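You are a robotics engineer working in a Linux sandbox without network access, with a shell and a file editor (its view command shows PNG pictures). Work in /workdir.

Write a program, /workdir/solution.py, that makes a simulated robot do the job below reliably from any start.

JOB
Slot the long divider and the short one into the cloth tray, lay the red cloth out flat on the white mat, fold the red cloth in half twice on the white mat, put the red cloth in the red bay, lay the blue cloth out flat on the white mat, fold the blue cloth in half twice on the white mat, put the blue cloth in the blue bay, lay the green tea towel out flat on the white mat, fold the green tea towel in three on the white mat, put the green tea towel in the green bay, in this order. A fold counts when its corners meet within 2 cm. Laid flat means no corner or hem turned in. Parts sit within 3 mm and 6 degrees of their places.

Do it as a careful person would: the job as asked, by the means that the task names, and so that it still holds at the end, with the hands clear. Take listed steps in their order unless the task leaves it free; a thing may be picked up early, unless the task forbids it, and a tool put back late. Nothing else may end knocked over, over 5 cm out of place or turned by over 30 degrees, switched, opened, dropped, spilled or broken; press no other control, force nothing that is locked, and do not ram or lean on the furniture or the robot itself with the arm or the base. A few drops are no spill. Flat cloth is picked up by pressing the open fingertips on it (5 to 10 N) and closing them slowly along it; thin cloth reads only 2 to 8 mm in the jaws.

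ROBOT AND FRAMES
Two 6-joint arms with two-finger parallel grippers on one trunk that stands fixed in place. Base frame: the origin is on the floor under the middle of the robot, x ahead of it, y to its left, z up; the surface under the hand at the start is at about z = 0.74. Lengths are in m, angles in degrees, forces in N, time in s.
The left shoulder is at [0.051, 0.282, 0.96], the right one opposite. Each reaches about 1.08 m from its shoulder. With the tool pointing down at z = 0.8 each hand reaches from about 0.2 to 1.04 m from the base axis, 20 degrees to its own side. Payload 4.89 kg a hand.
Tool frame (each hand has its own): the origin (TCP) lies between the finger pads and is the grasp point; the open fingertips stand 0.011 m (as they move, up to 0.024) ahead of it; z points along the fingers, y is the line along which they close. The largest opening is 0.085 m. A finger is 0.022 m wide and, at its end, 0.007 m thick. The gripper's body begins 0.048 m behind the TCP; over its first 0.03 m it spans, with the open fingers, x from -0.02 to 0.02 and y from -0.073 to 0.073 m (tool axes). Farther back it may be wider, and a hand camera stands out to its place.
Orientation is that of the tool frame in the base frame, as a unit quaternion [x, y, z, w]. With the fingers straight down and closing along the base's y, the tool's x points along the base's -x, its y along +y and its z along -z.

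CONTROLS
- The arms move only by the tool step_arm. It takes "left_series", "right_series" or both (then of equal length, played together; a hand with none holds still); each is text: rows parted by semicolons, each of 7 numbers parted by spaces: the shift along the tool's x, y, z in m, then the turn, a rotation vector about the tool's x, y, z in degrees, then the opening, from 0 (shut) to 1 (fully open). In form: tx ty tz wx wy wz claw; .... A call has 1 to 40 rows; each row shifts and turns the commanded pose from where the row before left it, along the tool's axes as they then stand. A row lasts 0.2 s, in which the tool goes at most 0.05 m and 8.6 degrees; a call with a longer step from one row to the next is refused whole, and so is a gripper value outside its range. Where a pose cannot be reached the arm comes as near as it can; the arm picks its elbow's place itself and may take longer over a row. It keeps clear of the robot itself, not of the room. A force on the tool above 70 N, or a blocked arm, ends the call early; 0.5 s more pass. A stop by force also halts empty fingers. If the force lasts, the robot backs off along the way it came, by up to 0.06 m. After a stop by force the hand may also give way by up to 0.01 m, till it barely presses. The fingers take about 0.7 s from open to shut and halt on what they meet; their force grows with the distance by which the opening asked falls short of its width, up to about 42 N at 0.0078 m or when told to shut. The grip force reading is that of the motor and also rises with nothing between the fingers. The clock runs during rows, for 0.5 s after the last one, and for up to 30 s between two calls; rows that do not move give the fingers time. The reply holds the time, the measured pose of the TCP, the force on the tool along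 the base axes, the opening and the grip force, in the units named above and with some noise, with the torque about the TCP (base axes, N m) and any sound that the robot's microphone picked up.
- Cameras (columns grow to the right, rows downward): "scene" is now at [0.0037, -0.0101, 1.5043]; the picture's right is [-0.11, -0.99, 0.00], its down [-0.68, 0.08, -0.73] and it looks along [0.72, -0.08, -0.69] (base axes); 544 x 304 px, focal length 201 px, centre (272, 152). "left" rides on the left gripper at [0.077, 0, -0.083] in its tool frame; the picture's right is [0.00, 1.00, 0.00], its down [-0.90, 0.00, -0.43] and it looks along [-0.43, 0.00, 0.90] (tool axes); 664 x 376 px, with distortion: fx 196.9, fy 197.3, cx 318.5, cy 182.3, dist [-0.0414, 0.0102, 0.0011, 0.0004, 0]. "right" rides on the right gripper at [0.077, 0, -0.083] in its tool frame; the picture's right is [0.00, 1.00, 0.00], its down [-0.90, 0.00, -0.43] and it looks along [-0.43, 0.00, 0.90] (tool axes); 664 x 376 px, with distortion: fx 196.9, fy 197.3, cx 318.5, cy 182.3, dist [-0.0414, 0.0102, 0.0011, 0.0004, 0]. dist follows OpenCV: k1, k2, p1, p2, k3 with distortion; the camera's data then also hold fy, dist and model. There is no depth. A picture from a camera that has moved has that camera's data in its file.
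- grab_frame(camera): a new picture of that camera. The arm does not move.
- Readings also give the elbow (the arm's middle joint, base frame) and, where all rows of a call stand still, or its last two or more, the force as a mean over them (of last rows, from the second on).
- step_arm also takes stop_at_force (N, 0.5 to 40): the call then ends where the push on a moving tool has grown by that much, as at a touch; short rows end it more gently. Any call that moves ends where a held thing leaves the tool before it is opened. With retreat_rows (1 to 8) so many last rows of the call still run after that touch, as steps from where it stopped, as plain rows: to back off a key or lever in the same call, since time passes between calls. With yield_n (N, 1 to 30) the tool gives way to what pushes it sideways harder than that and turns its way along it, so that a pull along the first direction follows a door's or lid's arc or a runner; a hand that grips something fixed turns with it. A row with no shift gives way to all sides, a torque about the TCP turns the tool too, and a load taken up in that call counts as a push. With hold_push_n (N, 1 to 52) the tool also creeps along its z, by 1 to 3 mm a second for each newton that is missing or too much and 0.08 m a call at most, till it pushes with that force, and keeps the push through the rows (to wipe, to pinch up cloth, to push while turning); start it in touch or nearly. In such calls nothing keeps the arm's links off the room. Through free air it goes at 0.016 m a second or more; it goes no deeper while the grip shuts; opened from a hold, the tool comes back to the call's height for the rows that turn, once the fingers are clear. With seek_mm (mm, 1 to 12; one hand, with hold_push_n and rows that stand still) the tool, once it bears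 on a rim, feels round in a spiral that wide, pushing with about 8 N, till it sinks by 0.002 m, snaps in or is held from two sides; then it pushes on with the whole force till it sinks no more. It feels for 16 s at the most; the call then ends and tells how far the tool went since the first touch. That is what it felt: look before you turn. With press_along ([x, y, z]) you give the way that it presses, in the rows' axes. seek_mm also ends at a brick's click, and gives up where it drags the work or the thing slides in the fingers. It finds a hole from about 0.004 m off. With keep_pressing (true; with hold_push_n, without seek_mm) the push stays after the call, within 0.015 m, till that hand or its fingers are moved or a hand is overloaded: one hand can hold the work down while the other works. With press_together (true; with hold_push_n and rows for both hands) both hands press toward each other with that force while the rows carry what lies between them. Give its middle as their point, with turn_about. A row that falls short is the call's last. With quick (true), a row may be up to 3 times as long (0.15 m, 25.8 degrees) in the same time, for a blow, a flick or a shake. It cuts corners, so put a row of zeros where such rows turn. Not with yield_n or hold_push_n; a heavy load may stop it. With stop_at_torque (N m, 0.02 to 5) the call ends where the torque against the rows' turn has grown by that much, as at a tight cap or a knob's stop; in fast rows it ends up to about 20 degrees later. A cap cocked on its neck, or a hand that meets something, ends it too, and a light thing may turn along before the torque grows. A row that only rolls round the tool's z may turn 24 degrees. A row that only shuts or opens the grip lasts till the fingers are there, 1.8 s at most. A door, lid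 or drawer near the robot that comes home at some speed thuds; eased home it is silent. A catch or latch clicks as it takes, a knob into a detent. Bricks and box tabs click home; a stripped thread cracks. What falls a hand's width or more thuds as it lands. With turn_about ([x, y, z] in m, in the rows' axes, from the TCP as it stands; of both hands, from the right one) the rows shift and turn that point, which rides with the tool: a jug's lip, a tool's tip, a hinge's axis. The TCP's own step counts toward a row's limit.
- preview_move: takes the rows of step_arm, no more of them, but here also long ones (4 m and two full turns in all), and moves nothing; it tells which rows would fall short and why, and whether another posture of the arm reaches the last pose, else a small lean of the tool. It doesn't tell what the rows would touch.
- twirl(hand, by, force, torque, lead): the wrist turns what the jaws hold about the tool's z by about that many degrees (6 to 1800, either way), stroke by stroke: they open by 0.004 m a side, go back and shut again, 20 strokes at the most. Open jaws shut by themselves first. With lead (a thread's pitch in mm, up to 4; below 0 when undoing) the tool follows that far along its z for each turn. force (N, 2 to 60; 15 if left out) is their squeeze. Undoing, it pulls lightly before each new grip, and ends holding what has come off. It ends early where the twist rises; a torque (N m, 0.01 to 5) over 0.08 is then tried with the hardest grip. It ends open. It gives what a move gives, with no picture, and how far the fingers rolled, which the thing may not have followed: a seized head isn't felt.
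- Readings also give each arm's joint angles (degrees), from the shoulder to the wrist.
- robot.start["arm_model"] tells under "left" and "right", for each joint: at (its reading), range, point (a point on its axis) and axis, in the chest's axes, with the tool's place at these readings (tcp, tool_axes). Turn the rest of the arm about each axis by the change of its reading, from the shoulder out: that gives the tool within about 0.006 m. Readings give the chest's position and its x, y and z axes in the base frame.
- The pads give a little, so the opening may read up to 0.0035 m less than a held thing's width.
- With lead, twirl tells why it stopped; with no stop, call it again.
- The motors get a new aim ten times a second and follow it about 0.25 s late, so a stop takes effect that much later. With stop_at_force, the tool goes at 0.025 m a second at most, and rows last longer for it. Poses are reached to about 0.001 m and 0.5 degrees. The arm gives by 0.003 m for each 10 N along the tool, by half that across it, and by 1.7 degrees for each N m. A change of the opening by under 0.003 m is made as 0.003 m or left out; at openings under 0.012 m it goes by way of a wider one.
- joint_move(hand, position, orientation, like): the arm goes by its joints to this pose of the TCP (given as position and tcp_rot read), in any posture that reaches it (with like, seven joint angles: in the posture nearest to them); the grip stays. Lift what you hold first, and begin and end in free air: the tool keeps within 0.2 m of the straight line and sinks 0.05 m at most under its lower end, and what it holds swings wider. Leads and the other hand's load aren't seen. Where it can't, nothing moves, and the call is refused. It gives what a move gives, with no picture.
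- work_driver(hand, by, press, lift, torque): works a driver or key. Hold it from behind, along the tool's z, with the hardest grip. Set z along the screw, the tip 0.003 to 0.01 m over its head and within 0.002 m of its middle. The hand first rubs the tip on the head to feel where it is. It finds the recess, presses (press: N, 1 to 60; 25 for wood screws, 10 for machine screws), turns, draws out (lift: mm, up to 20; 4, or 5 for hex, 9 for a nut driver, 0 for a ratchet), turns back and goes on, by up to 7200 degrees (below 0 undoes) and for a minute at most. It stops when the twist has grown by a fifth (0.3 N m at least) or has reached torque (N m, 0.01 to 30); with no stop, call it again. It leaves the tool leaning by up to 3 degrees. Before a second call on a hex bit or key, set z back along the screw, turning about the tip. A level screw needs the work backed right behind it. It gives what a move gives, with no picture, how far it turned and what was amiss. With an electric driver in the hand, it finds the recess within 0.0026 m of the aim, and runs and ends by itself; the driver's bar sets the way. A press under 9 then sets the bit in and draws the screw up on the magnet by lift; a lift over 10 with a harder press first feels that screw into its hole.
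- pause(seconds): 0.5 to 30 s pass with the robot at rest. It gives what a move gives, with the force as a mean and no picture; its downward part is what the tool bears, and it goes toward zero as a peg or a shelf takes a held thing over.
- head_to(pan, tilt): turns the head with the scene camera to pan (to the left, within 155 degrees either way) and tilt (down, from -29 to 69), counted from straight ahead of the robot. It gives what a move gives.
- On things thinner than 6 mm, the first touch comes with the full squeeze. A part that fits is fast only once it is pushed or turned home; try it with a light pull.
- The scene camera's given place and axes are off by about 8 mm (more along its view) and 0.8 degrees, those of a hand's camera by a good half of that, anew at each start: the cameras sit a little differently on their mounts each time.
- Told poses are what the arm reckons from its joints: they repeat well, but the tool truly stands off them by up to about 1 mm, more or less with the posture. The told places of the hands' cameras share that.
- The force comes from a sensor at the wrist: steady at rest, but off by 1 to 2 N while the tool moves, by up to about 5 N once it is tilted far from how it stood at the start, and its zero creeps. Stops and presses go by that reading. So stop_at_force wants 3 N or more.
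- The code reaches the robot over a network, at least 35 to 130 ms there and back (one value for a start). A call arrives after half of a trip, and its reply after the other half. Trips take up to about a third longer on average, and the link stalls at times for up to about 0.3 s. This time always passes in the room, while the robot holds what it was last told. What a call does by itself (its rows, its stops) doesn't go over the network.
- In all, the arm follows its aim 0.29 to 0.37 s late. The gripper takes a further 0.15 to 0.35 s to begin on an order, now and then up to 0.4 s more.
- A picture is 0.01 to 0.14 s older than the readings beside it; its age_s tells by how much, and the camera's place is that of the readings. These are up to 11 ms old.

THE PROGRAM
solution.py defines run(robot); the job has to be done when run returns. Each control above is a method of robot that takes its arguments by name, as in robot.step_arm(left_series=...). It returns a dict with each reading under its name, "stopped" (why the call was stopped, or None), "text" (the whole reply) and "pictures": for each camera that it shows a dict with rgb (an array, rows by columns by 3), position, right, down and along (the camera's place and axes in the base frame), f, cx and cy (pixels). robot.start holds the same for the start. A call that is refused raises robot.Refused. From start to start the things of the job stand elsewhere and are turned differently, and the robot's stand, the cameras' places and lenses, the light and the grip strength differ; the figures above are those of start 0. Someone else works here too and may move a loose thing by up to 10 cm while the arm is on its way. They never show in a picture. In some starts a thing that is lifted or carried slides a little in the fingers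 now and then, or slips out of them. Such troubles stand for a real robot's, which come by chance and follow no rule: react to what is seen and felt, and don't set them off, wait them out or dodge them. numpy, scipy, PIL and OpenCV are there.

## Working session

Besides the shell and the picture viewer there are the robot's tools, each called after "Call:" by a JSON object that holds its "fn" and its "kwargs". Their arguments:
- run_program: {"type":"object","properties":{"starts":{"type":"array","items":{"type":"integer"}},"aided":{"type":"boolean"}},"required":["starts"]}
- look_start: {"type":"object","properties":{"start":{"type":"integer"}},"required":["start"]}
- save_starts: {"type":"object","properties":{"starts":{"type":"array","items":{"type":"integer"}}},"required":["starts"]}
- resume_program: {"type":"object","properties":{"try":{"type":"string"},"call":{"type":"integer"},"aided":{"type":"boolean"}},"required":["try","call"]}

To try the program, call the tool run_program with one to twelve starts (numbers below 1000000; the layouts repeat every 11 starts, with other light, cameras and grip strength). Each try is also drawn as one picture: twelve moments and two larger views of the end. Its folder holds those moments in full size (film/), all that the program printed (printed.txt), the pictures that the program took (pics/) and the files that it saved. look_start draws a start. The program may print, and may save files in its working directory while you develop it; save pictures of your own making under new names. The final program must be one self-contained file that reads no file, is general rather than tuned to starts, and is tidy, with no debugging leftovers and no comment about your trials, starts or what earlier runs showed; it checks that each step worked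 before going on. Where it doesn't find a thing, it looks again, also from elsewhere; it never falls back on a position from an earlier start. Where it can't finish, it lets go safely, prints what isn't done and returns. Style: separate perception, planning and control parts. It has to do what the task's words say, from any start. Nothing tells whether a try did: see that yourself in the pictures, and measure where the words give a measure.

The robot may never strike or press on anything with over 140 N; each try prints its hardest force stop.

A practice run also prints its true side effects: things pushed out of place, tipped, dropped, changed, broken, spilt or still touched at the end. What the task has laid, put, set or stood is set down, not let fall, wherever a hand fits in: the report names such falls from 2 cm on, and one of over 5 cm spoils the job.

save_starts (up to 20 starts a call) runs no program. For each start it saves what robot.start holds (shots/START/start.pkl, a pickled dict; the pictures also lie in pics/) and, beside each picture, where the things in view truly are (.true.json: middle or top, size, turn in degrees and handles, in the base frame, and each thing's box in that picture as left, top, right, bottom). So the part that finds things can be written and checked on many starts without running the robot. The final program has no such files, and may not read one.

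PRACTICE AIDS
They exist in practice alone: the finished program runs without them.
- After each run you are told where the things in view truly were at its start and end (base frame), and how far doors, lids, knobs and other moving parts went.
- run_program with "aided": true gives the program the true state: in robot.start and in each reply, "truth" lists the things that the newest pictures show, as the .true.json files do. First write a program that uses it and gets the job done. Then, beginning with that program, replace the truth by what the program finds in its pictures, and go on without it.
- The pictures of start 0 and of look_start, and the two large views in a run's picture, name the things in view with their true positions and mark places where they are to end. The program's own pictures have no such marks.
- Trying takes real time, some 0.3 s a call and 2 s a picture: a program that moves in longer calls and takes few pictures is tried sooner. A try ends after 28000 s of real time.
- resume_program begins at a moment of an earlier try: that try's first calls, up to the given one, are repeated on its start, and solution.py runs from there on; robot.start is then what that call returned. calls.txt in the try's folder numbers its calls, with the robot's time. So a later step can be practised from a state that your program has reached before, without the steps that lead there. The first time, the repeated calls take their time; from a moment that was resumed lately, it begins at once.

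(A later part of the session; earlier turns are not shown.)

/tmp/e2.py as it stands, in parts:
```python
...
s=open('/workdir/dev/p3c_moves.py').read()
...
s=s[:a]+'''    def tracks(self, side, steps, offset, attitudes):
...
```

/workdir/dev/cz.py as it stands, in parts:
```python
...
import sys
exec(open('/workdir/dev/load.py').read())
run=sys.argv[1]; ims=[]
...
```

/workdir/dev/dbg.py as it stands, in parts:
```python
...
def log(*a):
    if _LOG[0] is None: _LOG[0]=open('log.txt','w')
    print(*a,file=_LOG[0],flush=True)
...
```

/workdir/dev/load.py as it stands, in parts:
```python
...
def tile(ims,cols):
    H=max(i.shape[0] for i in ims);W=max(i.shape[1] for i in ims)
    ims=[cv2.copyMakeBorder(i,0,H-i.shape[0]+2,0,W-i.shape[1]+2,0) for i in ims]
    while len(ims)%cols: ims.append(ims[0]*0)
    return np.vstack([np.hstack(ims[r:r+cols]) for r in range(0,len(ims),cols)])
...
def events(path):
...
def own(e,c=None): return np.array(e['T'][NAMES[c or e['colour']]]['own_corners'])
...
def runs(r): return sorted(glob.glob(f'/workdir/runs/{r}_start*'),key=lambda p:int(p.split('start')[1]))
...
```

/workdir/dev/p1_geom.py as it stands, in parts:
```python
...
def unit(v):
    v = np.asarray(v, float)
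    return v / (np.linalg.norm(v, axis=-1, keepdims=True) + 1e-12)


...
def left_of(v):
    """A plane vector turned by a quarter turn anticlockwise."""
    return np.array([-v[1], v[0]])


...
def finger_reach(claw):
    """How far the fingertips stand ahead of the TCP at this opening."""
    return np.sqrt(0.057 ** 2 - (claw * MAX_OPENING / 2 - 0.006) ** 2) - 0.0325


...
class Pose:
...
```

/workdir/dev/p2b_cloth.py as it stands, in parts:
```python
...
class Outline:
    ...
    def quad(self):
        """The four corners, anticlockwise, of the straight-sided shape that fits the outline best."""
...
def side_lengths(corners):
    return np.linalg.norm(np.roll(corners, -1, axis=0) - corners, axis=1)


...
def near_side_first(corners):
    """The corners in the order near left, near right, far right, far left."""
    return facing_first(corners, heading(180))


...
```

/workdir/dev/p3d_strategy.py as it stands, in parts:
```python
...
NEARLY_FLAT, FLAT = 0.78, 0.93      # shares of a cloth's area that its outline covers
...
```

Call:
{"fn": "run_program", "kwargs": {"starts": [22,24,25,26,27,40,30,31,32,33,35,36], "aided": true}}

```text
start 22: the program ran to its end; ended at 838 s after 365 calls; force stops 0; side effects: none; picture: runs/048_start22/film.png
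truly, at the start (base frame, m): long divider middle [1.071, 0.129, 0.765], turned 50.0 degrees; short divider middle [0.936, 0.209, 0.771], turned -85.0 degrees; red cloth middle [0.74, 0.204, 0.755], its own corners [[0.727, 0.285, 0.741], [0.707, 0.188, 0.753], [0.7, 0.096, 0.743], [0.718, 0.15, 0.743]], 27% lying open; white mat top [0.74, -0.08, 0.742], turned -90.0 degrees; red bay top [0.692, -0.37, 0.744], turned -90.0 degrees; blue cloth middle [0.834, 0.211, 0.757], its own corners [[0.847, 0.188, 0.741], [0.799, 0.135, 0.75], [0.886, 0.243, 0.766], [0.883, 0.247, 0.741]], 18% lying open; blue bay top [0.692, -0.53, 0.744], turned -90.0 degrees; green tea towel middle [0.708, 0.374, 0.757], its own corners [[0.766, 0.448, 0.751], [0.744, 0.371, 0.741], [0.687, 0.29, 0.745], [0.659, 0.414, 0.741]], 21% lying open; green bay top [0.851, -0.45, 0.744], turned -90.0 degrees; red tape gun middle [0.764, 0.554, 0.769], turned 10.0 degrees; divider stand middle [0.958, 0.21, 0.751], turned -85.0 degrees; cloth tray middle [0.77, -0.45, 0.757], turned -90.0 degrees
truly, at the end (base frame, m): long divider middle [1.071, 0.129, 0.765], turned 50.0 degrees; short divider middle [0.936, 0.209, 0.771], turned -85.0 degrees; red cloth middle [0.693, -0.367, 0.749], its own corners [[0.631, -0.312, 0.752], [0.641, -0.31, 0.753], [0.632, -0.307, 0.748], [0.628, -0.315, 0.751]], 26% lying open; white mat top [0.74, -0.08, 0.742], turned -90.0 degrees; red bay top [0.692, -0.37, 0.744], turned -90.0 degrees; blue cloth middle [0.693, -0.526, 0.751], its own corners [[0.62, -0.495, 0.745], [0.647, -0.467, 0.755], [0.621, -0.479, 0.753], [0.627, -0.478, 0.745]], 25% lying open; blue bay top [0.692, -0.53, 0.744], turned -90.0 degrees; green tea towel middle [0.708, 0.374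, 0.757], its own corners [[0.766, 0.448, 0.751], [0.744, 0.371, 0.741], [0.687, 0.29, 0.745], [0.659, 0.414, 0.741]], 21% lying open; green bay top [0.851, -0.45, 0.744], turned -90.0 degrees; cloth tray middle [0.77, -0.45, 0.757], turned -90.0 degrees; red tape gun middle [0.764, 0.554, 0.769], turned 10.0 degrees

start 24: the program ran to its end; ended at 1107 s after 467 calls; force stops 0; side effects: none; picture: runs/048_start24/film.png
truly, at the start (base frame, m): long divider middle [1.031, 0.042, 0.771], turned -63.0 degrees; short divider middle [0.992, 0.022, 0.771], turned -63.0 degrees; red cloth middle [0.696, 0.089, 0.758], its own corners [[0.679, 0.156, 0.741], [0.662, 0.058, 0.741], [0.71, -0.012, 0.743], [0.782, 0.037, 0.743]], 29% lying open; white mat top [0.74, -0.18, 0.742], turned -90.0 degrees; red bay top [0.692, -0.47, 0.744], turned -90.0 degrees; blue cloth middle [0.811, 0.104, 0.759], its own corners [[0.837, 0.093, 0.741], [0.747, 0.033, 0.741], [0.911, 0.165, 0.741], [0.812, 0.191, 0.741]], 33% lying open; blue bay top [0.692, -0.63, 0.744], turned -90.0 degrees; green tea towel middle [0.708, 0.274, 0.757], its own corners [[0.766, 0.348, 0.751], [0.744, 0.271, 0.741], [0.687, 0.19, 0.745], [0.659, 0.314, 0.741]], 21% lying open; green bay top [0.851, -0.55, 0.744], turned -90.0 degrees; red tape gun middle [0.764, 0.454, 0.769], turned 10.0 degrees; cloth tray middle [0.77, -0.55, 0.757], turned -90.0 degrees
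truly, at the end (base frame, m): long divider middle [1.031, 0.042, 0.771], turned -63.0 degrees; short divider middle [0.992, 0.022, 0.771], turned -63.0 degrees; red cloth middle [0.698, -0.466, 0.749], its own corners [[0.648, -0.406, 0.746], [0.636, -0.412, 0.75], [0.629, -0.41, 0.749], [0.645, -0.41, 0.746]], 26% lying open; white mat top [0.74, -0.18, 0.742], turned -90.0 degrees; red bay top [0.692, -0.47, 0.744], turned -90.0 degrees; blue cloth middle [0.671, -0.139, 0.743], its own corners [[0.554, -0.254, 0.725], [0.564, -0.009, 0.739], [0.798, -0.025, 0.752], [0.779, -0.269, 0.747]], 95% lying open; blue bay top [0.692, -0.63, 0.744], turned -90.0 degrees; green tea towel middle [0.708, 0.274, 0.757], its own corners [[0.766, 0.348, 0.751], [0.744, 0.271, 0.741], [0.687, 0.19, 0.745], [0.659, 0.314, 0.741]], 21% lying open; green bay top [0.851, -0.55, 0.744], turned -90.0 degrees; cloth tray middle [0.77, -0.55, 0.757], turned -90.0 degrees; divider stand middle [1.011, 0.032, 0.751], turned -63.0 degrees
truly, parts that move: brown carton right bottom flap turns from 90 (shut) to 0 (open) degrees: -0 at the start, -0 to -0 on the way, -0 at the end; brown carton back bottom flap turns from 90 (shut) to 0 (open) degrees: 0 at the start, 0 to 0 on the way, 0 at the end

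start 25: the program ran to its end; ended at 1048 s after 448 calls; force stops 2, the hardest at 70 N; side effects: none; picture: runs/048_start25/film.png
truly, at the start (base frame, m): long divider middle [1.009, 0.194, 0.771], turned -65.0 degrees; short divider middle [0.969, 0.175, 0.771], turned -65.0 degrees; red cloth middle [0.712, 0.169, 0.758], its own corners [[0.68, 0.255, 0.741], [0.686, 0.144, 0.749], [0.688, 0.086, 0.743], [0.794, 0.113, 0.741]], 29% lying open; white mat top [0.74, -0.08, 0.742], turned -90.0 degrees; red bay top [0.692, -0.37, 0.744], turned -90.0 degrees; blue cloth middle [0.818, 0.21, 0.755], its own corners [[0.849, 0.194, 0.741], [0.799, 0.12, 0.764], [0.832, 0.149, 0.747], [0.861, 0.31, 0.741]], 31% lying open; blue bay top [0.692, -0.53, 0.744], turned -90.0 degrees; green tea towel middle [0.708, 0.374, 0.757], its own corners [[0.766, 0.448, 0.751], [0.744, 0.371, 0.741], [0.687, 0.29, 0.745], [0.659, 0.414, 0.741]], 21% lying open; green bay top [0.851, -0.45, 0.744], turned -90.0 degrees; cloth tray middle [0.77, -0.45, 0.757], turned -90.0 degrees; red tape gun middle [0.764, 0.554, 0.769], turned 10.0 degrees; divider stand middle [0.989, 0.185, 0.751], turned -65.0 degrees
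truly, at the end (base frame, m): long divider middle [1.009, 0.194, 0.771], turned -65.0 degrees; short divider middle [0.969, 0.175, 0.771], turned -65.0 degrees; red cloth middle [0.696, -0.365, 0.751], its own corners [[0.632, -0.306, 0.748], [0.645, -0.315, 0.747], [0.64, -0.308, 0.746], [0.631, -0.307, 0.749]], 26% lying open; white mat top [0.74, -0.08, 0.742], turned -90.0 degrees; red bay top [0.692, -0.37, 0.744], turned -90.0 degrees; blue cloth middle [0.778, -0.049, 0.757], its own corners [[0.664, -0.119, 0.764], [0.785, 0.033, 0.743], [0.795, -0.011, 0.744], [0.773, -0.079, 0.743]], 30% lying open; blue bay top [0.692, -0.53, 0.744], turned -90.0 degrees; green tea towel middle [0.708, 0.374, 0.757], its own corners [[0.766, 0.448, 0.751], [0.744, 0.371, 0.741], [0.687, 0.29, 0.745], [0.659, 0.414, 0.741]], 21% lying open; green bay top [0.851, -0.45, 0.744], turned -90.0 degrees; cloth tray middle [0.77, -0.45, 0.757], turned -90.0 degrees; divider stand middle [0.989, 0.185, 0.751], turned -65.0 degrees

start 26: the program ran to its end; ended at 1094 s after 467 calls; force stops 0; side effects: none; picture: runs/048_start26/film.png
truly, at the start (base frame, m): long divider middle [0.964, 0.29, 0.765], turned -94.0 degrees; short divider middle [1.058, 0.19, 0.771], turned -108.0 degrees; red cloth middle [0.724, 0.211, 0.756], its own corners [[0.654, 0.31, 0.741], [0.669, 0.197, 0.744], [0.707, 0.13, 0.743], [0.776, 0.168, 0.741]], 29% lying open; white mat top [0.74, -0.03, 0.742], turned -90.0 degrees; red bay top [0.692, -0.32, 0.744], turned -90.0 degrees; blue cloth middle [0.834, 0.261, 0.757], its own corners [[0.847, 0.238, 0.741], [0.8, 0.185, 0.749], [0.885, 0.293, 0.766], [0.883, 0.297, 0.741]], 18% lying open; blue bay top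 [0.692, -0.48, 0.744], turned -90.0 degrees; green tea towel middle [0.668, 0.404, 0.755], its own corners [[0.723, 0.518, 0.741], [0.706, 0.408, 0.741], [0.713, 0.331, 0.745], [0.593, 0.381, 0.741]], 30% lying open; green bay top [0.851, -0.4, 0.744], turned -90.0 degrees; red tape gun middle [0.764, 0.604, 0.769], turned 10.0 degrees
truly, at the end (base frame, m): long divider middle [0.964, 0.29, 0.765], turned -94.0 degrees; short divider middle [1.058, 0.19, 0.771], turned -108.0 degrees; red cloth middle [0.694, -0.315, 0.749], its own corners [[0.638, -0.256, 0.745], [0.642, -0.254, 0.757], [0.633, -0.257, 0.752], [0.635, -0.262, 0.75]], 27% lying open; white mat top [0.74, -0.03, 0.742], turned -90.0 degrees; red bay top [0.692, -0.32, 0.744], turned -90.0 degrees; blue cloth middle [0.692, -0.475, 0.75], its own corners [[0.637, -0.415, 0.749], [0.633, -0.417, 0.745], [0.625, -0.426, 0.747], [0.631, -0.421, 0.747]], 27% lying open; blue bay top [0.692, -0.48, 0.744], turned -90.0 degrees; green tea towel middle [0.668, 0.404, 0.755], its own corners [[0.723, 0.518, 0.741], [0.706, 0.408, 0.741], [0.713, 0.331, 0.745], [0.593, 0.381, 0.741]], 30% lying open; green bay top [0.851, -0.4, 0.744], turned -90.0 degrees; cloth tray middle [0.77, -0.4, 0.757], turned -90.0 degrees

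start 27: the program ran to its end; ended at 1198 s after 566 calls; force stops 0; side effects: none; picture: runs/048_start27/film.png
truly, at the start (base frame, m): long divider middle [0.984, 0.158, 0.771], turned -92.0 degrees; short divider middle [0.94, 0.16, 0.771], turned -92.0 degrees; red cloth middle [0.719, 0.172, 0.759], its own corners [[0.639, 0.229, 0.741], [0.685, 0.151, 0.741], [0.685, 0.099, 0.743], [0.734, 0.131, 0.786]], 20% lying open; white mat top [0.74, -0.08, 0.742], turned -90.0 degrees; red bay top [0.692, -0.37, 0.744], turned -90.0 degrees; blue cloth middle [0.825, 0.197, 0.759], its own corners [[0.859, 0.17, 0.741], [0.796, 0.126, 0.741], [0.876, 0.153, 0.771], [0.856, 0.305, 0.741]], 31% lying open; blue bay top [0.692, -0.53, 0.744], turned -90.0 degrees; green tea towel middle [0.745, 0.355, 0.757], its own corners [[0.807, 0.461, 0.741], [0.788, 0.353, 0.741], [0.783, 0.287, 0.743], [0.66, 0.357, 0.741]], 28% lying open; green bay top [0.851, -0.45, 0.744], turned -90.0 degrees; red tape gun middle [0.764, 0.554, 0.769], turned 10.0 degrees; cloth tray middle [0.77, -0.45, 0.757], turned -90.0 degrees
truly, at the end (base frame, m): long divider middle [0.984, 0.158, 0.771], turned -92.0 degrees; short divider middle [0.94, 0.16, 0.771], turned -92.0 degrees; red cloth middle [0.693, -0.368, 0.749], its own corners [[0.638, -0.318, 0.757], [0.633, -0.322, 0.746], [0.63, -0.307, 0.747], [0.635, -0.303, 0.747]], 27% lying open; white mat top [0.74, -0.08, 0.742], turned -90.0 degrees; red bay top [0.692, -0.37, 0.744], turned -90.0 degrees; blue cloth middle [0.687, -0.174, 0.748], its own corners [[0.662, -0.219, 0.743], [0.853, -0.195, 0.752], [0.625, -0.22, 0.743], [0.539, -0.121, 0.75]], 59% lying open; blue bay top [0.692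, -0.53, 0.744], turned -90.0 degrees; green tea towel middle [0.745, 0.355, 0.757], its own corners [[0.807, 0.461, 0.741], [0.788, 0.353, 0.741], [0.783, 0.287, 0.743], [0.66, 0.357, 0.741]], 28% lying open; green bay top [0.851, -0.45, 0.744], turned -90.0 degrees; cloth tray middle [0.77, -0.45, 0.757], turned -90.0 degrees; divider stand middle [0.962, 0.159, 0.751], turned -92.0 degrees

start 40: the program ran to its end; ended at 942 s after 429 calls; force stops 0; side effects: none; picture: runs/048_start40/film.png
truly, at the start (base frame, m): long divider middle [1.073, 0.195, 0.765], turned 78.0 degrees; short divider middle [0.93, 0.202, 0.771], turned -92.0 degrees; red cloth middle [0.732, 0.199, 0.759], its own corners [[0.698, 0.301, 0.741], [0.682, 0.187, 0.745], [0.708, 0.09, 0.743], [0.753, 0.208, 0.795]], 26% lying open; white mat top [0.74, -0.08, 0.742], turned -90.0 degrees; red bay top [0.692, -0.37, 0.744], turned -90.0 degrees; blue cloth middle [0.834, 0.211, 0.757], its own corners [[0.847, 0.188, 0.741], [0.799, 0.135, 0.75], [0.885, 0.243, 0.766], [0.883, 0.247, 0.741]], 18% lying open; blue bay top [0.692, -0.53, 0.744], turned -90.0 degrees; green tea towel middle [0.708, 0.374, 0.757], its own corners [[0.766, 0.448, 0.751], [0.744, 0.371, 0.741], [0.686, 0.29, 0.748], [0.659, 0.414, 0.741]], 21% lying open; green bay top [0.851, -0.45, 0.744], turned -90.0 degrees; red tape gun middle [0.764, 0.554, 0.769], turned 10.0 degrees; cloth tray middle [0.77, -0.45, 0.757], turned -90.0 degrees
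truly, at the end (base frame, m): long divider middle [1.073, 0.195, 0.765], turned 78.0 degrees; short divider middle [0.93, 0.202, 0.771], turned -92.0 degrees; red cloth middle [0.693, -0.364, 0.749], its own corners [[0.635, -0.303, 0.745], [0.632, -0.31, 0.75], [0.629, -0.312, 0.752], [0.638, -0.311, 0.759]], 27% lying open; white mat top [0.74, -0.08, 0.742], turned -90.0 degrees; red bay top [0.692, -0.37, 0.744], turned -90.0 degrees; blue cloth middle [0.693, -0.523, 0.749], its own corners [[0.629, -0.466, 0.745], [0.643, -0.465, 0.755], [0.631, -0.47, 0.749], [0.63, -0.468, 0.747]], 26% lying open; blue bay top [0.692, -0.53, 0.744], turned -90.0 degrees; green tea towel middle [0.708, 0.374, 0.757], its own corners [[0.766, 0.448, 0.751], [0.744, 0.371, 0.741], [0.687, 0.29, 0.745], [0.659, 0.414, 0.741]], 21% lying open; green bay top [0.851, -0.45, 0.744], turned -90.0 degrees; cloth tray middle [0.77, -0.45, 0.757], turned -90.0 degrees; red tape gun middle [0.764, 0.554, 0.769], turned 10.0 degrees

start 30: the program ran to its end; ended at 822 s after 386 calls; force stops 0; side effects: none; picture: runs/048_start30/film.png
truly, at the start (base frame, m): long divider middle [1.109, 0.263, 0.765], turned -86.0 degrees; short divider middle [0.933, 0.28, 0.771], turned -90.0 degrees; red cloth middle [0.724, 0.215, 0.757], its own corners [[0.718, 0.293, 0.741], [0.666, 0.246, 0.746], [0.695, 0.102, 0.743], [0.747, 0.192, 0.786]], 32% lying open; white mat top [0.74, -0.03, 0.742], turned -90.0 degrees; red bay top [0.692, -0.32, 0.744], turned -90.0 degrees; blue cloth middle [0.834, 0.261, 0.757], its own corners [[0.847, 0.238, 0.741], [0.799, 0.185, 0.75], [0.886, 0.293, 0.766], [0.883, 0.297, 0.741]], 18% lying open; blue bay top [0.692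, -0.48, 0.744], turned -90.0 degrees; green tea towel middle [0.651, 0.398, 0.754], its own corners [[0.726, 0.495, 0.741], [0.696, 0.396, 0.741], [0.686, 0.339, 0.741], [0.591, 0.402, 0.741]], 31% lying open; green bay top [0.851, -0.4, 0.744], turned -90.0 degrees; red tape gun middle [0.764, 0.604, 0.769], turned 10.0 degrees; divider stand middle [0.955, 0.28, 0.751], turned -90.0 degrees
truly, at the end (base frame, m): long divider middle [1.109, 0.263, 0.765], turned -86.0 degrees; short divider middle [0.933, 0.28, 0.771], turned -90.0 degrees; red cloth middle [0.693, -0.315, 0.749], its own corners [[0.631, -0.257, 0.749], [0.632, -0.267, 0.752], [0.636, -0.258, 0.754], [0.637, -0.252, 0.746]], 27% lying open; white mat top [0.74, -0.03, 0.742], turned -90.0 degrees; red bay top [0.692, -0.32, 0.744], turned -90.0 degrees; blue cloth middle [0.698, -0.475, 0.749], its own corners [[0.645, -0.42, 0.745], [0.637, -0.416, 0.757], [0.63, -0.42, 0.753], [0.642, -0.423, 0.746]], 27% lying open; blue bay top [0.692, -0.48, 0.744], turned -90.0 degrees; green tea towel middle [0.651, 0.398, 0.754], its own corners [[0.726, 0.495, 0.741], [0.696, 0.396, 0.741], [0.686, 0.339, 0.741], [0.591, 0.402, 0.741]], 31% lying open; green bay top [0.851, -0.4, 0.744], turned -90.0 degrees; cloth tray middle [0.77, -0.4, 0.757], turned -90.0 degrees

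start 31: the program ran to its end; ended at 1057 s after 453 calls; force stops 0; side effects: none; picture: runs/048_start31/film.png
truly, at the start (base frame, m): long divider middle [0.978, -0.108, 0.771], turned -81.0 degrees; short divider middle [0.935, -0.114, 0.771], turned -81.0 degrees; red cloth middle [0.714, -0.136, 0.758], its own corners [[0.706, -0.046, 0.741], [0.668, -0.136, 0.743], [0.642, -0.228, 0.745], [0.762, -0.203, 0.755]], 32% lying open; white mat top [0.74, -0.38, 0.742], turned -90.0 degrees; red bay top [0.692, -0.67, 0.744], turned -90.0 degrees; blue cloth middle [0.808, -0.114, 0.756], its own corners [[0.84, -0.118, 0.742], [0.772, -0.189, 0.741], [0.868, -0.154, 0.746], [0.822, 0.001, 0.741]], 29% lying open; blue bay top [0.692, -0.83, 0.744], turned -90.0 degrees; green tea towel middle [0.708, 0.074, 0.757], its own corners [[0.766, 0.148, 0.751], [0.744, 0.071, 0.741], [0.687, -0.01, 0.745], [0.659, 0.114, 0.741]], 21% lying open; green bay top [0.851, -0.75, 0.744], turned -90.0 degrees; red tape gun middle [0.764, 0.254, 0.769], turned 10.0 degrees
truly, at the end (base frame, m): long divider middle [0.978, -0.108, 0.771], turned -81.0 degrees; short divider middle [0.935, -0.114, 0.771], turned -81.0 degrees; red cloth middle [0.695, -0.667, 0.75], its own corners [[0.638, -0.605, 0.754], [0.639, -0.605, 0.747], [0.636, -0.611, 0.746], [0.638, -0.61, 0.745]], 26% lying open; white mat top [0.74, -0.38, 0.742], turned -90.0 degrees; red bay top [0.692, -0.67, 0.744], turned -90.0 degrees; blue cloth middle [0.695, -0.829, 0.749], its own corners [[0.634, -0.786, 0.758], [0.629, -0.781, 0.753], [0.634, -0.768, 0.749], [0.636, -0.769, 0.747]], 26% lying open; blue bay top [0.692, -0.83, 0.744], turned -90.0 degrees;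 green tea towel middle [0.708, 0.074, 0.757], its own corners [[0.766, 0.148, 0.751], [0.744, 0.071, 0.741], [0.687, -0.01, 0.745], [0.659, 0.114, 0.741]], 21% lying open; green bay top [0.851, -0.75, 0.744], turned -90.0 degrees; cloth tray middle [0.77, -0.75, 0.757], turned -90.0 degrees; brown carton right bottom flap middle [0.648, 0.45, 0.746], turned to -0.0 degrees (shut 90.0, open 0.0); brown carton back bottom flap middle [0.644, 0.48, 0.753], turned to 0.0 degrees (shut 90.0, open 0.0); brown carton right wall middle [0.73, 0.45, 0.746], turned to 2.0 degrees (shut 90.0, open 0.0); brown carton back wall middle [0.73, 0.48, 0.753], turned to 178.0 degrees (shut 90.0, open 0.0); red tape gun middle [0.764, 0.254, 0.769], turned 10.0 degrees; brown carton front bottom flap middle [0.644, 0.62, 0.744], turned to 0.0 degrees (shut 90.0, open 0.0)
truly, parts that move: brown carton right bottom flap turns from 90 (shut) to 0 (open) degrees: -0 at the start, -0 to -0 on the way, -0 at the end; brown carton back bottom flap turns from 90 (shut) to 0 (open) degrees: 0 at the start, 0 to 0 on the way, 0 at the end; brown carton right wall turns from 90 (shut) to 0 (open) degrees: 2 at the start, 2 to 2 on the way, 2 at the end; brown carton back wall turns from 90 (shut) to 0 (open) degrees: 178 at the start, 178 to 178 on the way, 178 at the end; brown carton front bottom flap turns from 90 (shut) to 0 (open) degrees: 0 at the start, 0 to 0 on the way, 0 at the end; brown carton left bottom flap turns from 90 (shut) to 0 (open) degrees: 0 at the start, 0 to 0 on the way, 0 at the end; brown carton back top flap turns from 90 (shut) to 0 (open) degrees: 0 at the start, 0 to 0 on the way, 0 at the end

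start 32: the program ran to its end; ended at 768 s after 340 calls; force stops 0; side effects: none; picture: runs/048_start32/film.png
truly, at the start (base frame, m): long divider middle [1.098, 0.28, 0.765], turned -104.0 degrees; short divider middle [0.93, 0.21, 0.771], turned -93.0 degrees; red cloth middle [0.737, 0.203, 0.758], its own corners [[0.707, 0.264, 0.741], [0.702, 0.155, 0.751], [0.731, 0.088, 0.743], [0.716, 0.186, 0.781]], 25% lying open; white mat top [0.74, -0.08, 0.742], turned -90.0 degrees; red bay top [0.692, -0.37, 0.744], turned -90.0 degrees; blue cloth middle [0.834, 0.211, 0.757], its own corners [[0.847, 0.188, 0.741], [0.799, 0.135, 0.75], [0.886, 0.243, 0.766], [0.883, 0.247, 0.741]], 18% lying open; blue bay top [0.692, -0.53, 0.744], turned -90.0 degrees; green tea towel middle [0.708, 0.374, 0.757], its own corners [[0.766, 0.448, 0.751], [0.744, 0.371, 0.741], [0.687, 0.29, 0.745], [0.659, 0.414, 0.741]], 21% lying open; green bay top [0.851, -0.45, 0.744], turned -90.0 degrees; cloth tray middle [0.77, -0.45, 0.757], turned -90.0 degrees
truly, at the end (base frame, m): long divider middle [1.098, 0.28, 0.765], turned -104.0 degrees; short divider middle [0.93, 0.21, 0.771], turned -93.0 degrees; red cloth middle [0.695, -0.367, 0.749], its own corners [[0.642, -0.305, 0.747], [0.64, -0.309, 0.756], [0.631, -0.308, 0.752], [0.639, -0.31, 0.747]], 26% lying open; white mat top [0.74, -0.08, 0.742], turned -90.0 degrees; red bay top [0.692, -0.37, 0.744], turned -90.0 degrees; blue cloth middle [0.696, -0.526, 0.749], its own corners [[0.623, -0.469, 0.75], [0.64, -0.465, 0.752], [0.637, -0.486, 0.746], [0.644, -0.467, 0.745]], 28% lying open; blue bay top [0.692, -0.53, 0.744], turned -90.0 degrees; green tea towel middle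 [0.708, 0.374, 0.757], its own corners [[0.766, 0.448, 0.751], [0.744, 0.371, 0.741], [0.687, 0.29, 0.745], [0.659, 0.414, 0.741]], 21% lying open; green bay top [0.851, -0.45, 0.744], turned -90.0 degrees; cloth tray middle [0.77, -0.45, 0.757], turned -90.0 degrees; red tape gun middle [0.764, 0.554, 0.769], turned 10.0 degrees

start 33: the program ran to its end; ended at 1142 s after 506 calls; force stops 0; side effects: none; picture: runs/048_start33/film.png
truly, at the start (base frame, m): long divider middle [1.071, 0.129, 0.765], turned 50.0 degrees; short divider middle [0.936, 0.209, 0.771], turned -85.0 degrees; red cloth middle [0.74, 0.204, 0.755], its own corners [[0.727, 0.285, 0.741], [0.707, 0.188, 0.753], [0.7, 0.096, 0.743], [0.718, 0.15, 0.743]], 27% lying open; white mat top [0.74, -0.08, 0.742], turned -90.0 degrees; red bay top [0.692, -0.37, 0.744], turned -90.0 degrees; blue cloth middle [0.834, 0.211, 0.757], its own corners [[0.847, 0.188, 0.741], [0.799, 0.135, 0.75], [0.886, 0.243, 0.766], [0.883, 0.247, 0.741]], 18% lying open; blue bay top [0.692, -0.53, 0.744], turned -90.0 degrees; green tea towel middle [0.708, 0.374, 0.757], its own corners [[0.766, 0.448, 0.751], [0.744, 0.371, 0.741], [0.687, 0.29, 0.745], [0.659, 0.414, 0.741]], 21% lying open; green bay top [0.851, -0.45, 0.744], turned -90.0 degrees; red tape gun middle [0.764, 0.554, 0.769], turned 10.0 degrees; cloth tray middle [0.77, -0.45, 0.757], turned -90.0 degrees; divider stand middle [0.958, 0.21, 0.751], turned -85.0 degrees
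truly, at the end (base frame, m): long divider middle [1.071, 0.129, 0.765], turned 50.0 degrees; short divider middle [0.936, 0.209, 0.771], turned -85.0 degrees; red cloth middle [0.668, -0.077, 0.745], its own corners [[0.583, -0.198, 0.741], [0.787, -0.2, 0.744], [0.787, 0.045, 0.744], [0.582, 0.032, 0.741]], 89% lying open; white mat top [0.74, -0.08, 0.742], turned -90.0 degrees; red bay top [0.692, -0.37, 0.744], turned -90.0 degrees; blue cloth middle [0.834, 0.211, 0.757], its own corners [[0.847, 0.188, 0.741], [0.799, 0.135, 0.75], [0.886, 0.243, 0.766], [0.883, 0.247, 0.741]], 18% lying open; blue bay top [0.692, -0.53, 0.744], turned -90.0 degrees; green tea towel middle [0.708, 0.374, 0.757], its own corners [[0.766, 0.448, 0.751], [0.744, 0.371, 0.741], [0.687, 0.29, 0.745], [0.659, 0.414, 0.741]], 21% lying open; green bay top [0.851, -0.45, 0.744], turned -90.0 degrees; cloth tray middle [0.77, -0.45, 0.757], turned -90.0 degrees; divider stand middle [0.958, 0.21, 0.751], turned -85.0 degrees

start 35: the program ran to its end; ended at 791 s after 330 calls; force stops 0; side effects: none; picture: runs/048_start35/film.png
truly, at the start (base frame, m): long divider middle [1.031, 0.042, 0.771], turned -63.0 degrees; short divider middle [0.992, 0.022, 0.771], turned -63.0 degrees; red cloth middle [0.696, 0.089, 0.758], its own corners [[0.679, 0.156, 0.741], [0.662, 0.058, 0.741], [0.71, -0.012, 0.743], [0.782, 0.037, 0.743]], 29% lying open; white mat top [0.74, -0.18, 0.742], turned -90.0 degrees; red bay top [0.692, -0.47, 0.744], turned -90.0 degrees; blue cloth middle [0.811, 0.104, 0.759], its own corners [[0.837, 0.093, 0.741], [0.747, 0.033, 0.741], [0.911, 0.165, 0.741], [0.812, 0.191, 0.741]], 33% lying open; blue bay top [0.692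, -0.63, 0.744], turned -90.0 degrees; green tea towel middle [0.708, 0.274, 0.757], its own corners [[0.766, 0.348, 0.751], [0.744, 0.271, 0.741], [0.687, 0.19, 0.745], [0.659, 0.314, 0.741]], 21% lying open; green bay top [0.851, -0.55, 0.744], turned -90.0 degrees; red tape gun middle [0.764, 0.454, 0.769], turned 10.0 degrees; cloth tray middle [0.77, -0.55, 0.757], turned -90.0 degrees
truly, at the end (base frame, m): long divider middle [1.031, 0.042, 0.771], turned -63.0 degrees; short divider middle [0.992, 0.022, 0.771], turned -63.0 degrees; red cloth middle [0.693, -0.465, 0.749], its own corners [[0.638, -0.407, 0.76], [0.634, -0.408, 0.751], [0.633, -0.41, 0.752], [0.635, -0.413, 0.753]], 27% lying open; white mat top [0.74, -0.18, 0.742], turned -90.0 degrees; red bay top [0.692, -0.47, 0.744], turned -90.0 degrees; blue cloth middle [0.691, -0.625, 0.749], its own corners [[0.637, -0.567, 0.749], [0.631, -0.564, 0.745], [0.634, -0.565, 0.747], [0.632, -0.572, 0.75]], 25% lying open; blue bay top [0.692, -0.63, 0.744], turned -90.0 degrees; green tea towel middle [0.708, 0.274, 0.757], its own corners [[0.766, 0.348, 0.751], [0.744, 0.271, 0.741], [0.687, 0.19, 0.745], [0.659, 0.314, 0.741]], 21% lying open; green bay top [0.851, -0.55, 0.744], turned -90.0 degrees; cloth tray middle [0.77, -0.55, 0.757], turned -90.0 degrees; red tape gun middle [0.764, 0.454, 0.769], turned 10.0 degrees; brown carton right bottom flap middle [0.648, 0.65, 0.746], turned to -0.0 degrees (shut 90.0, open 0.0); brown carton back bottom flap middle [0.644, 0.68, 0.753], turned to 0.0 degrees (shut 90.0, open 0.0)
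truly, parts that move: brown carton right bottom flap turns from 90 (shut) to 0 (open) degrees: -0 at the start, -0 to -0 on the way, -0 at the end; brown carton back bottom flap turns from 90 (shut) to 0 (open) degrees: 0 at the start, 0 to 0 on the way, 0 at the end

start 36: the program ran to its end; ended at 765 s after 336 calls; force stops 0; side effects: none; picture: runs/048_start36/film.png
truly, at the start (base frame, m): long divider middle [1.009, 0.194, 0.771], turned -65.0 degrees; short divider middle [0.969, 0.175, 0.771], turned -65.0 degrees; red cloth middle [0.712, 0.169, 0.758], its own corners [[0.68, 0.255, 0.741], [0.686, 0.144, 0.749], [0.688, 0.086, 0.743], [0.794, 0.113, 0.741]], 29% lying open; white mat top [0.74, -0.08, 0.742], turned -90.0 degrees; red bay top [0.692, -0.37, 0.744], turned -90.0 degrees; blue cloth middle [0.818, 0.21, 0.755], its own corners [[0.849, 0.194, 0.741], [0.799, 0.12, 0.764], [0.832, 0.149, 0.747], [0.861, 0.31, 0.741]], 31% lying open; blue bay top [0.692, -0.53, 0.744], turned -90.0 degrees; green tea towel middle [0.708, 0.374, 0.757], its own corners [[0.766, 0.448, 0.751], [0.744, 0.371, 0.741], [0.687, 0.29, 0.745], [0.659, 0.414, 0.741]], 21% lying open; green bay top [0.851, -0.45, 0.744], turned -90.0 degrees; cloth tray middle [0.77, -0.45, 0.757], turned -90.0 degrees; red tape gun middle [0.764, 0.554, 0.769], turned 10.0 degrees; divider stand middle [0.989, 0.185, 0.751], turned -65.0 degrees
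truly, at the end (base frame, m): long divider middle [1.009, 0.194, 0.771], turned -65.0 degrees; short divider middle [0.969, 0.175, 0.771], turned -65.0 degrees; red cloth middle [0.692, -0.368, 0.748], its own corners [[0.63, -0.316, 0.745], [0.627, -0.317, 0.746], [0.629, -0.312, 0.747], [0.634, -0.319, 0.751]], 27% lying open; white mat top [0.74, -0.08, 0.742], turned -90.0 degrees; red bay top [0.692, -0.37, 0.744], turned -90.0 degrees; blue cloth middle [0.695, -0.525, 0.748], its own corners [[0.633, -0.472, 0.746], [0.632, -0.468, 0.752], [0.635, -0.474, 0.761], [0.641, -0.471, 0.757]], 27% lying open; blue bay top [0.692, -0.53, 0.744], turned -90.0 degrees; green tea towel middle [0.708, 0.374, 0.757], its own corners [[0.766, 0.448, 0.751], [0.744, 0.371, 0.741], [0.687, 0.29, 0.745], [0.659, 0.414, 0.741]], 21% lying open; green bay top [0.851, -0.45, 0.744], turned -90.0 degrees; cloth tray middle [0.77, -0.45, 0.757], turned -90.0 degrees; red tape gun middle [0.764, 0.554, 0.769], turned 10.0 degrees
```

```bash
cd /workdir; cat > dev/sq.sh <<'E'
#!/bin/bash
for d in /workdir/runs/$1_*; do echo "== ${d##*start}"; grep -v "^\[" $d/log.txt | awk '
/VARIANT/{gsub(/[^A-D01]/,"",$0); printf "   %s ", substr($0,3)}
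/FLAT/{printf "  FLAT %s %s", substr($2,1,1), $3}
/SCOOP/{ if ($NF!="ok") printf " [miss%s %s%s]", $2,$3,$4}
/RES/{last[$2]=$6"/"$8; if($2=="bay") {printf " L2 %s L4 %s", first["L2"], first["L4"]; s=""; for(i=9;i<=20;i++) s=s" "$i; printf " BAY %s/%s%s\n",$6,$8,s; delete first} else if(!($2 in first)) first[$2]=$6"/"$8}
/SETBACK/{print " " $0; delete first}
/TimeUp$/{print "  TIMEUP"}
/Error/{print}
/DONE/{printf "  DONE %s %s %s\n",$2,$3,$4}'; done
E
chmod +x dev/sq.sh; dev/sq.sh 048
```

```text
== 22
  FLAT r 5   A0B0C1D1  L2 12/22 L4 9/10 BAY 14/14 [4 6 z10] [14 4 z11] [5 1 z6] [1 9 z9]
  DONE red 5 T628
  FLAT b 7   A1B0C0D1  L2 20/20 L4 34/35 BAY 39/40 [-0 21 z3] [31 -2 z13] [4 6 z11] [10 6 z3]
  DONE blue 7 T1661
== 24
 [miss1 [0.0,7.4]]  FLAT r 8   A1B1C0D0  L2 9/9 L4 18/18 BAY 19/20 [19 -1 z4] [7 5 z8] [-0 2 z7] [16 3 z4]
  DONE red 8 T986
  FLAT b 17   A1B1C0D1   TIMEUP
  TIMEUP
== 25
  FLAT r 7   A1B0C1D1  L2 10/14 L4 18/18 BAY 16/16 [2 9 z6] [15 18 z5] [10 11 z4] [1 10 z7]
  DONE red 7 T979
  TIMEUP
  TIMEUP
== 26
 [miss1 [0.4,8.4]]  FLAT r 14   A1B0C0D1  L2 10/12 L4 8/13 BAY 11/13 [7 8 z3] [11 6 z15] [2 9 z10] [5 14 z8]
  DONE red 14 T1270
  FLAT b 6   A0B0C1D0  [miss1 [8.7,1.5]] L2 0/0 L4 13/13 BAY 16/16 [17 3 z7] [13 4 z3] [5 13 z5] [11 8 z5]
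  DONE blue 6 T2325
== 27
  FLAT r 16   A1B1C1D1  L2 17/20 L4 19/21 BAY 19/19 [8 18 z15] [3 21 z4] [1 6 z5] [6 3 z5]
  DONE red 16 T1733
  TIMEUP
  TIMEUP
== 30
  FLAT r 5   A0B0C0D0  L2 12/13 L4 18/19 BAY 16/17 [1 5 z7] [2 15 z10] [6 6 z12] [7 0 z4]
  DONE red 5 T551
  FLAT b 6   A1B1C0D0  [miss4 [3.1]MISSED] L2 6/8 L4 15/17 BAY 15/17 [18 6 z3] [10 2 z15] [3 6 z11] [15 9 z4]
  DONE blue 6 T1589
== 31
  FLAT r 5   A1B1C0D0  L2 3/13 L4 7/11 BAY 7/10 [5 2 z12] [6 2 z5] [3 8 z4] [5 7 z3]
  DONE red 5 T904
  FLAT b 6   A1B1C0D1    SETBACK a fold of the blue cloth went amiss
  FLAT b 2   A1B1C0D0  L2 7/7 L4 23/24 BAY 18/20 [5 20 z16] [1 14 z11] [7 2 z7] [9 3 z5]
  DONE blue 8 T2237
== 32
  FLAT r 5   A1B1C1D0  L2 6/6 L4 13/14 BAY 11/12 [11 1 z5] [9 5 z14] [-0 4 z10] [8 6 z5]
  DONE red 5 T817
  FLAT b 4   A1B1C1D0  L2 21/22 L4 26/26 BAY 22/22 [3 3 z8] [20 1 z10] [16 21 z4] [24 3 z3]
  DONE blue 4 T1635
== 33
 [miss1 [0.0,6.1]] [miss1 [0.0,0.0]] [miss1 [0.0,1.4]]  FLAT r 19   A0B0C1D1  [miss1 [1.1,1.4]]   SETBACK a fold of the red cloth went amiss
  FLAT r 8   A1B0C1D0  [miss1 [0.0,0.0]] [miss1 [0.0,0.0]]  TIMEUP
  TIMEUP
== 35
  FLAT r 7   A1B0C0D0  L2 10/11 L4 6/10 BAY 7/10 [9 5 z18] [5 6 z9] [4 8 z10] [5 11 z11]
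  DONE red 7 T976
  FLAT b 4   A1B0C0D1  [miss2 [1.6,7.6]] L2 7/8 L4 11/11 BAY 8/9 [7 3 z7] [1 0 z3] [4 1 z5] [2 8 z8]
  DONE blue 4 T1771
== 36
  FLAT r 6   A1B0C1D1  L2 8/11 L4 9/11 BAY 9/9 [3 7 z3] [0 8 z4] [2 3 z5] [7 11 z9]
  DONE red 6 T847
  FLAT b 4   A0B1C0D0  L2 13/16 L4 7/14 BAY 9/15 [4 8 z4] [3 4 z10] [6 10 z19] [12 7 z15]
  DONE blue 4 T1567
== 40
  FLAT r 3   A1B0C1D0  L2 8/12 L4 13/18 BAY 11/16 [8 -0 z3] [5 7 z8] [2 9 z10] [11 8 z17]
  DONE red 3 T503
  FLAT b 10   A1B1C1D0  [miss1 [1.7,4.8]]   SETBACK a fold of the blue cloth went amiss
  FLAT b 2   A0B0C1D0  L2 8/11 L4 8/10 BAY 14/17 [5 2 z3] [19 1 z13] [7 6 z7] [6 4 z5]
  DONE blue 12 T2139
```

```bash
cd /workdir; cat > /tmp/t53.py <<'E'
exec(open('/workdir/dev/load.py').read())
class O(Outline):
    def __init__(s,p): s.points=p
mm=lambda v:np.round(np.asarray(v)*1000).astype(int).tolist()
for run in sys.argv[1:]:
  for f in runs(run):
    E=events(f)
    for i,e in enumerate(E):
        if e['ev']=='scoop' and e['ok'] and e['colour']!='green' and e['stage'] in('fold1',):
            a=[x for x in E[i:] if x['ev']=='view']
            if not a: continue
            a=a[0]; q=near_side_first(O(a['points']).quad()); c=own(a); pre=[x for x in E[:i] if x['ev']=='view'][-1]; c0=own(pre)
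            h=[x for x in E[i:] if x['ev']=='held'][0]; ch=own(h)
            top=c0[:,0]<np.sort(c0[:,0])[1]+1e-6; s=side_lengths(q); u=unit(q[2]+q[3]-q[0]-q[1]); v=left_of(u); out=''
            for sg,k,hand in((1,3,'left'),(-1,1,'right')):
                side=(c0[:,1]-c0[:,1].mean())*sg>0
                t=c[side&top][0]; bo=c[side&~top][0]; far=q[3] if sg>0 else q[2]
                P=Pose(*h['poses'][hand]); tip=P@[0,0,finger_reach(0)]; d=ch[side&top][0]-tip
                out+=f" | held {mm([-d[0],sg*d[1]])} d {s[k]*1000:.0f} T {mm([(t[:2]-far)@u,(t[:2]-far)@v*sg,t[2]-.742])} B {mm([(bo[:2]-far)@u,(bo[:2]-far)@v*sg,bo[2]-.742])} z0 {mm(c0[side&~top][0][2]-.742)}"
            print(f[-2:],e['colour'][0],''.join(k for k in 'AB' if e['var'].get(k)).ljust(2),out.replace(',',''))
E
python3 /tmp/t53.py 048 | sort -k3,3
```

```text
22 r     | held [7 22] d 117 T [-7 2 25] B [5 2 7] z0 8 | held [15 20] d 123 T [-1 -2 13] B [-3 -9 9] z0 14
26 b     | held [12 18] d 124 T [-4 5 9] B [4 0 1] z0 1 | held [8 18] d 122 T [-4 -1 9] B [2 -3 9] z0 11
30 r     | held [13 20] d 119 T [1 1 9] B [7 -8 1] z0 1 | held [9 16] d 117 T [-5 0 9] B [7 -1 5] z0 8
33 r     | held [-5 10] d 192 T [-204 -86 1] B [2 -8 2] z0 2 | held [11 19] d 108 T [-28 -6 9] B [2 -7 5] z0 5
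40 b     | held [4 19] d 122 T [0 -2 3] B [2 0 1] z0 1 | held [11 22] d 122 T [-2 0 16] B [3 -6 8] z0 8
22 b A   | held [9 19] d 120 T [-2 -9 1] B [-19 1 1] z0 1 | held [12 18] d 126 T [-4 2 2] B [3 -15 1] z0 1
25 r A   | held [9 18] d 121 T [-4 0 6] B [4 1 4] z0 8 | held [13 14] d 120 T [7 -11 1] B [2 -2 10] z0 12
26 r A   | held [7 19] d 122 T [-5 0 7] B [5 -1 1] z0 8 | held [8 23] d 121 T [1 0 6] B [3 0 1] z0 1
35 b A   | held [7 19] d 124 T [0 -5 6] B [-3 0 1] z0 1 | held [9 18] d 122 T [-5 1 11] B [-2 -5 10] z0 14
35 r A   | held [5 18] d 125 T [-1 -4 13] B [-2 -3 12] z0 10 | held [4 16] d 117 T [-3 -1 5] B [7 0 1] z0 1
36 r A   | held [13 16] d 123 T [-3 -2 6] B [-6 -9 9] z0 11 | held [13 18] d 122 T [-2 4 11] B [-10 2 3] z0 3
40 r A   | held [9 18] d 120 T [-5 1 13] B [-3 -1 1] z0 1 | held [11 22] d 116 T [2 -2 7] B [3 -10 1] z0 1
24 r AB  | held [16 21] d 119 T [-2 0 4] B [2 -8 8] z0 12 | held [12 18] d 124 T [1 0 14] B [-6 0 12] z0 13
27 r AB  | held [7 23] d 121 T [-3 1 10] B [-13 1 6] z0 5 | held [15 15] d 123 T [2 -9 11] B [-12 1 1] z0 1
30 b AB  | held [12 21] d 121 T [-2 2 6] B [4 0 1] z0 1 | held [10 16] d 124 T [-1 1 8] B [0 2 1] z0 1
31 b AB  | held [4 20] d 125 T [2 -1 7] B [-2 -2 5] z0 12 | held [11 23] d 113 T [2 0 1] B [-4 3 1] z0 1
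31 r AB  | held [15 29] d 126 T [-5 -5 22] B [-4 -6 9] z0 8 | held [3 21] d 117 T [2 -2 9] B [1 1 1] z0 1
32 b AB  | held [16 18] d 129 T [-2 -7 1] B [-22 -1 8] z0 9 | held [20 21] d 111 T [4 -3 2] B [4 -10 1] z0 1
32 r AB  | held [7 25] d 122 T [-3 -1 9] B [2 -5 9] z0 10 | held [19 19] d 123 T [1 2 3] B [-3 -2 1] z0 1
36 b B   | held [26 10] d 120 T [1 -8 9] B [-7 3 1] z0 2 | held [5 17] d 120 T [-3 -5 5] B [-3 -3 3] z0 7
```

```bash
cd /workdir; cat > dev/fs.py <<'E'
# usage: fs.py RUN start:colour[:k] ... ; the views from the k-th last FLAT on
exec(open('/workdir/dev/load.py').read())
rows=[]; S=int(os.environ.get('S',290)); N=int(os.environ.get('N',6))
for a in sys.argv[2:]:
    st,c,*k=a.split(':'); d=f'/workdir/runs/{sys.argv[1]}_start{st}'; E=[e for e in events(d) if e.get('colour','')[:1]==c]
    fl=[i for i,e in enumerate(E) if e['ev']=='flat']; i=fl[-int(k[0]) if k else -1]
    V=[E[i]]; R=[e for e in E[i+1:] if e['ev'] in('view','bay','scoop')]
    for j,e in enumerate(R):
        if e['ev']=='bay' or e['ev']=='view' and ((j+1<len(R) and R[j+1]['ev']=='scoop' and 'smooth' not in R[j+1]['stage']) or (j and R[j-1]['ev']=='scoop' and 'smooth' not in R[j-1]['stage'])): V.append(e)
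    ims=[cv2.imread(f"{d}/d{e['n']:04d}.png") for e in V]; ims=[i for i in ims if i is not None]; ims=ims[:N]
    ims=[cv2.resize(np.vstack([i[60:-60],i[-32:]])[:,44:-44],(S,S),interpolation=cv2.INTER_AREA) for i in ims]
    rows+=ims+[ims[0]*0]*(N-len(ims))
cv2.imwrite('/workdir/v/a.png',tile(rows,N))
E
python3 dev/fs.py 048 22:b 32:b 27:r 24:r 31:b
```

```text
(no output)
```

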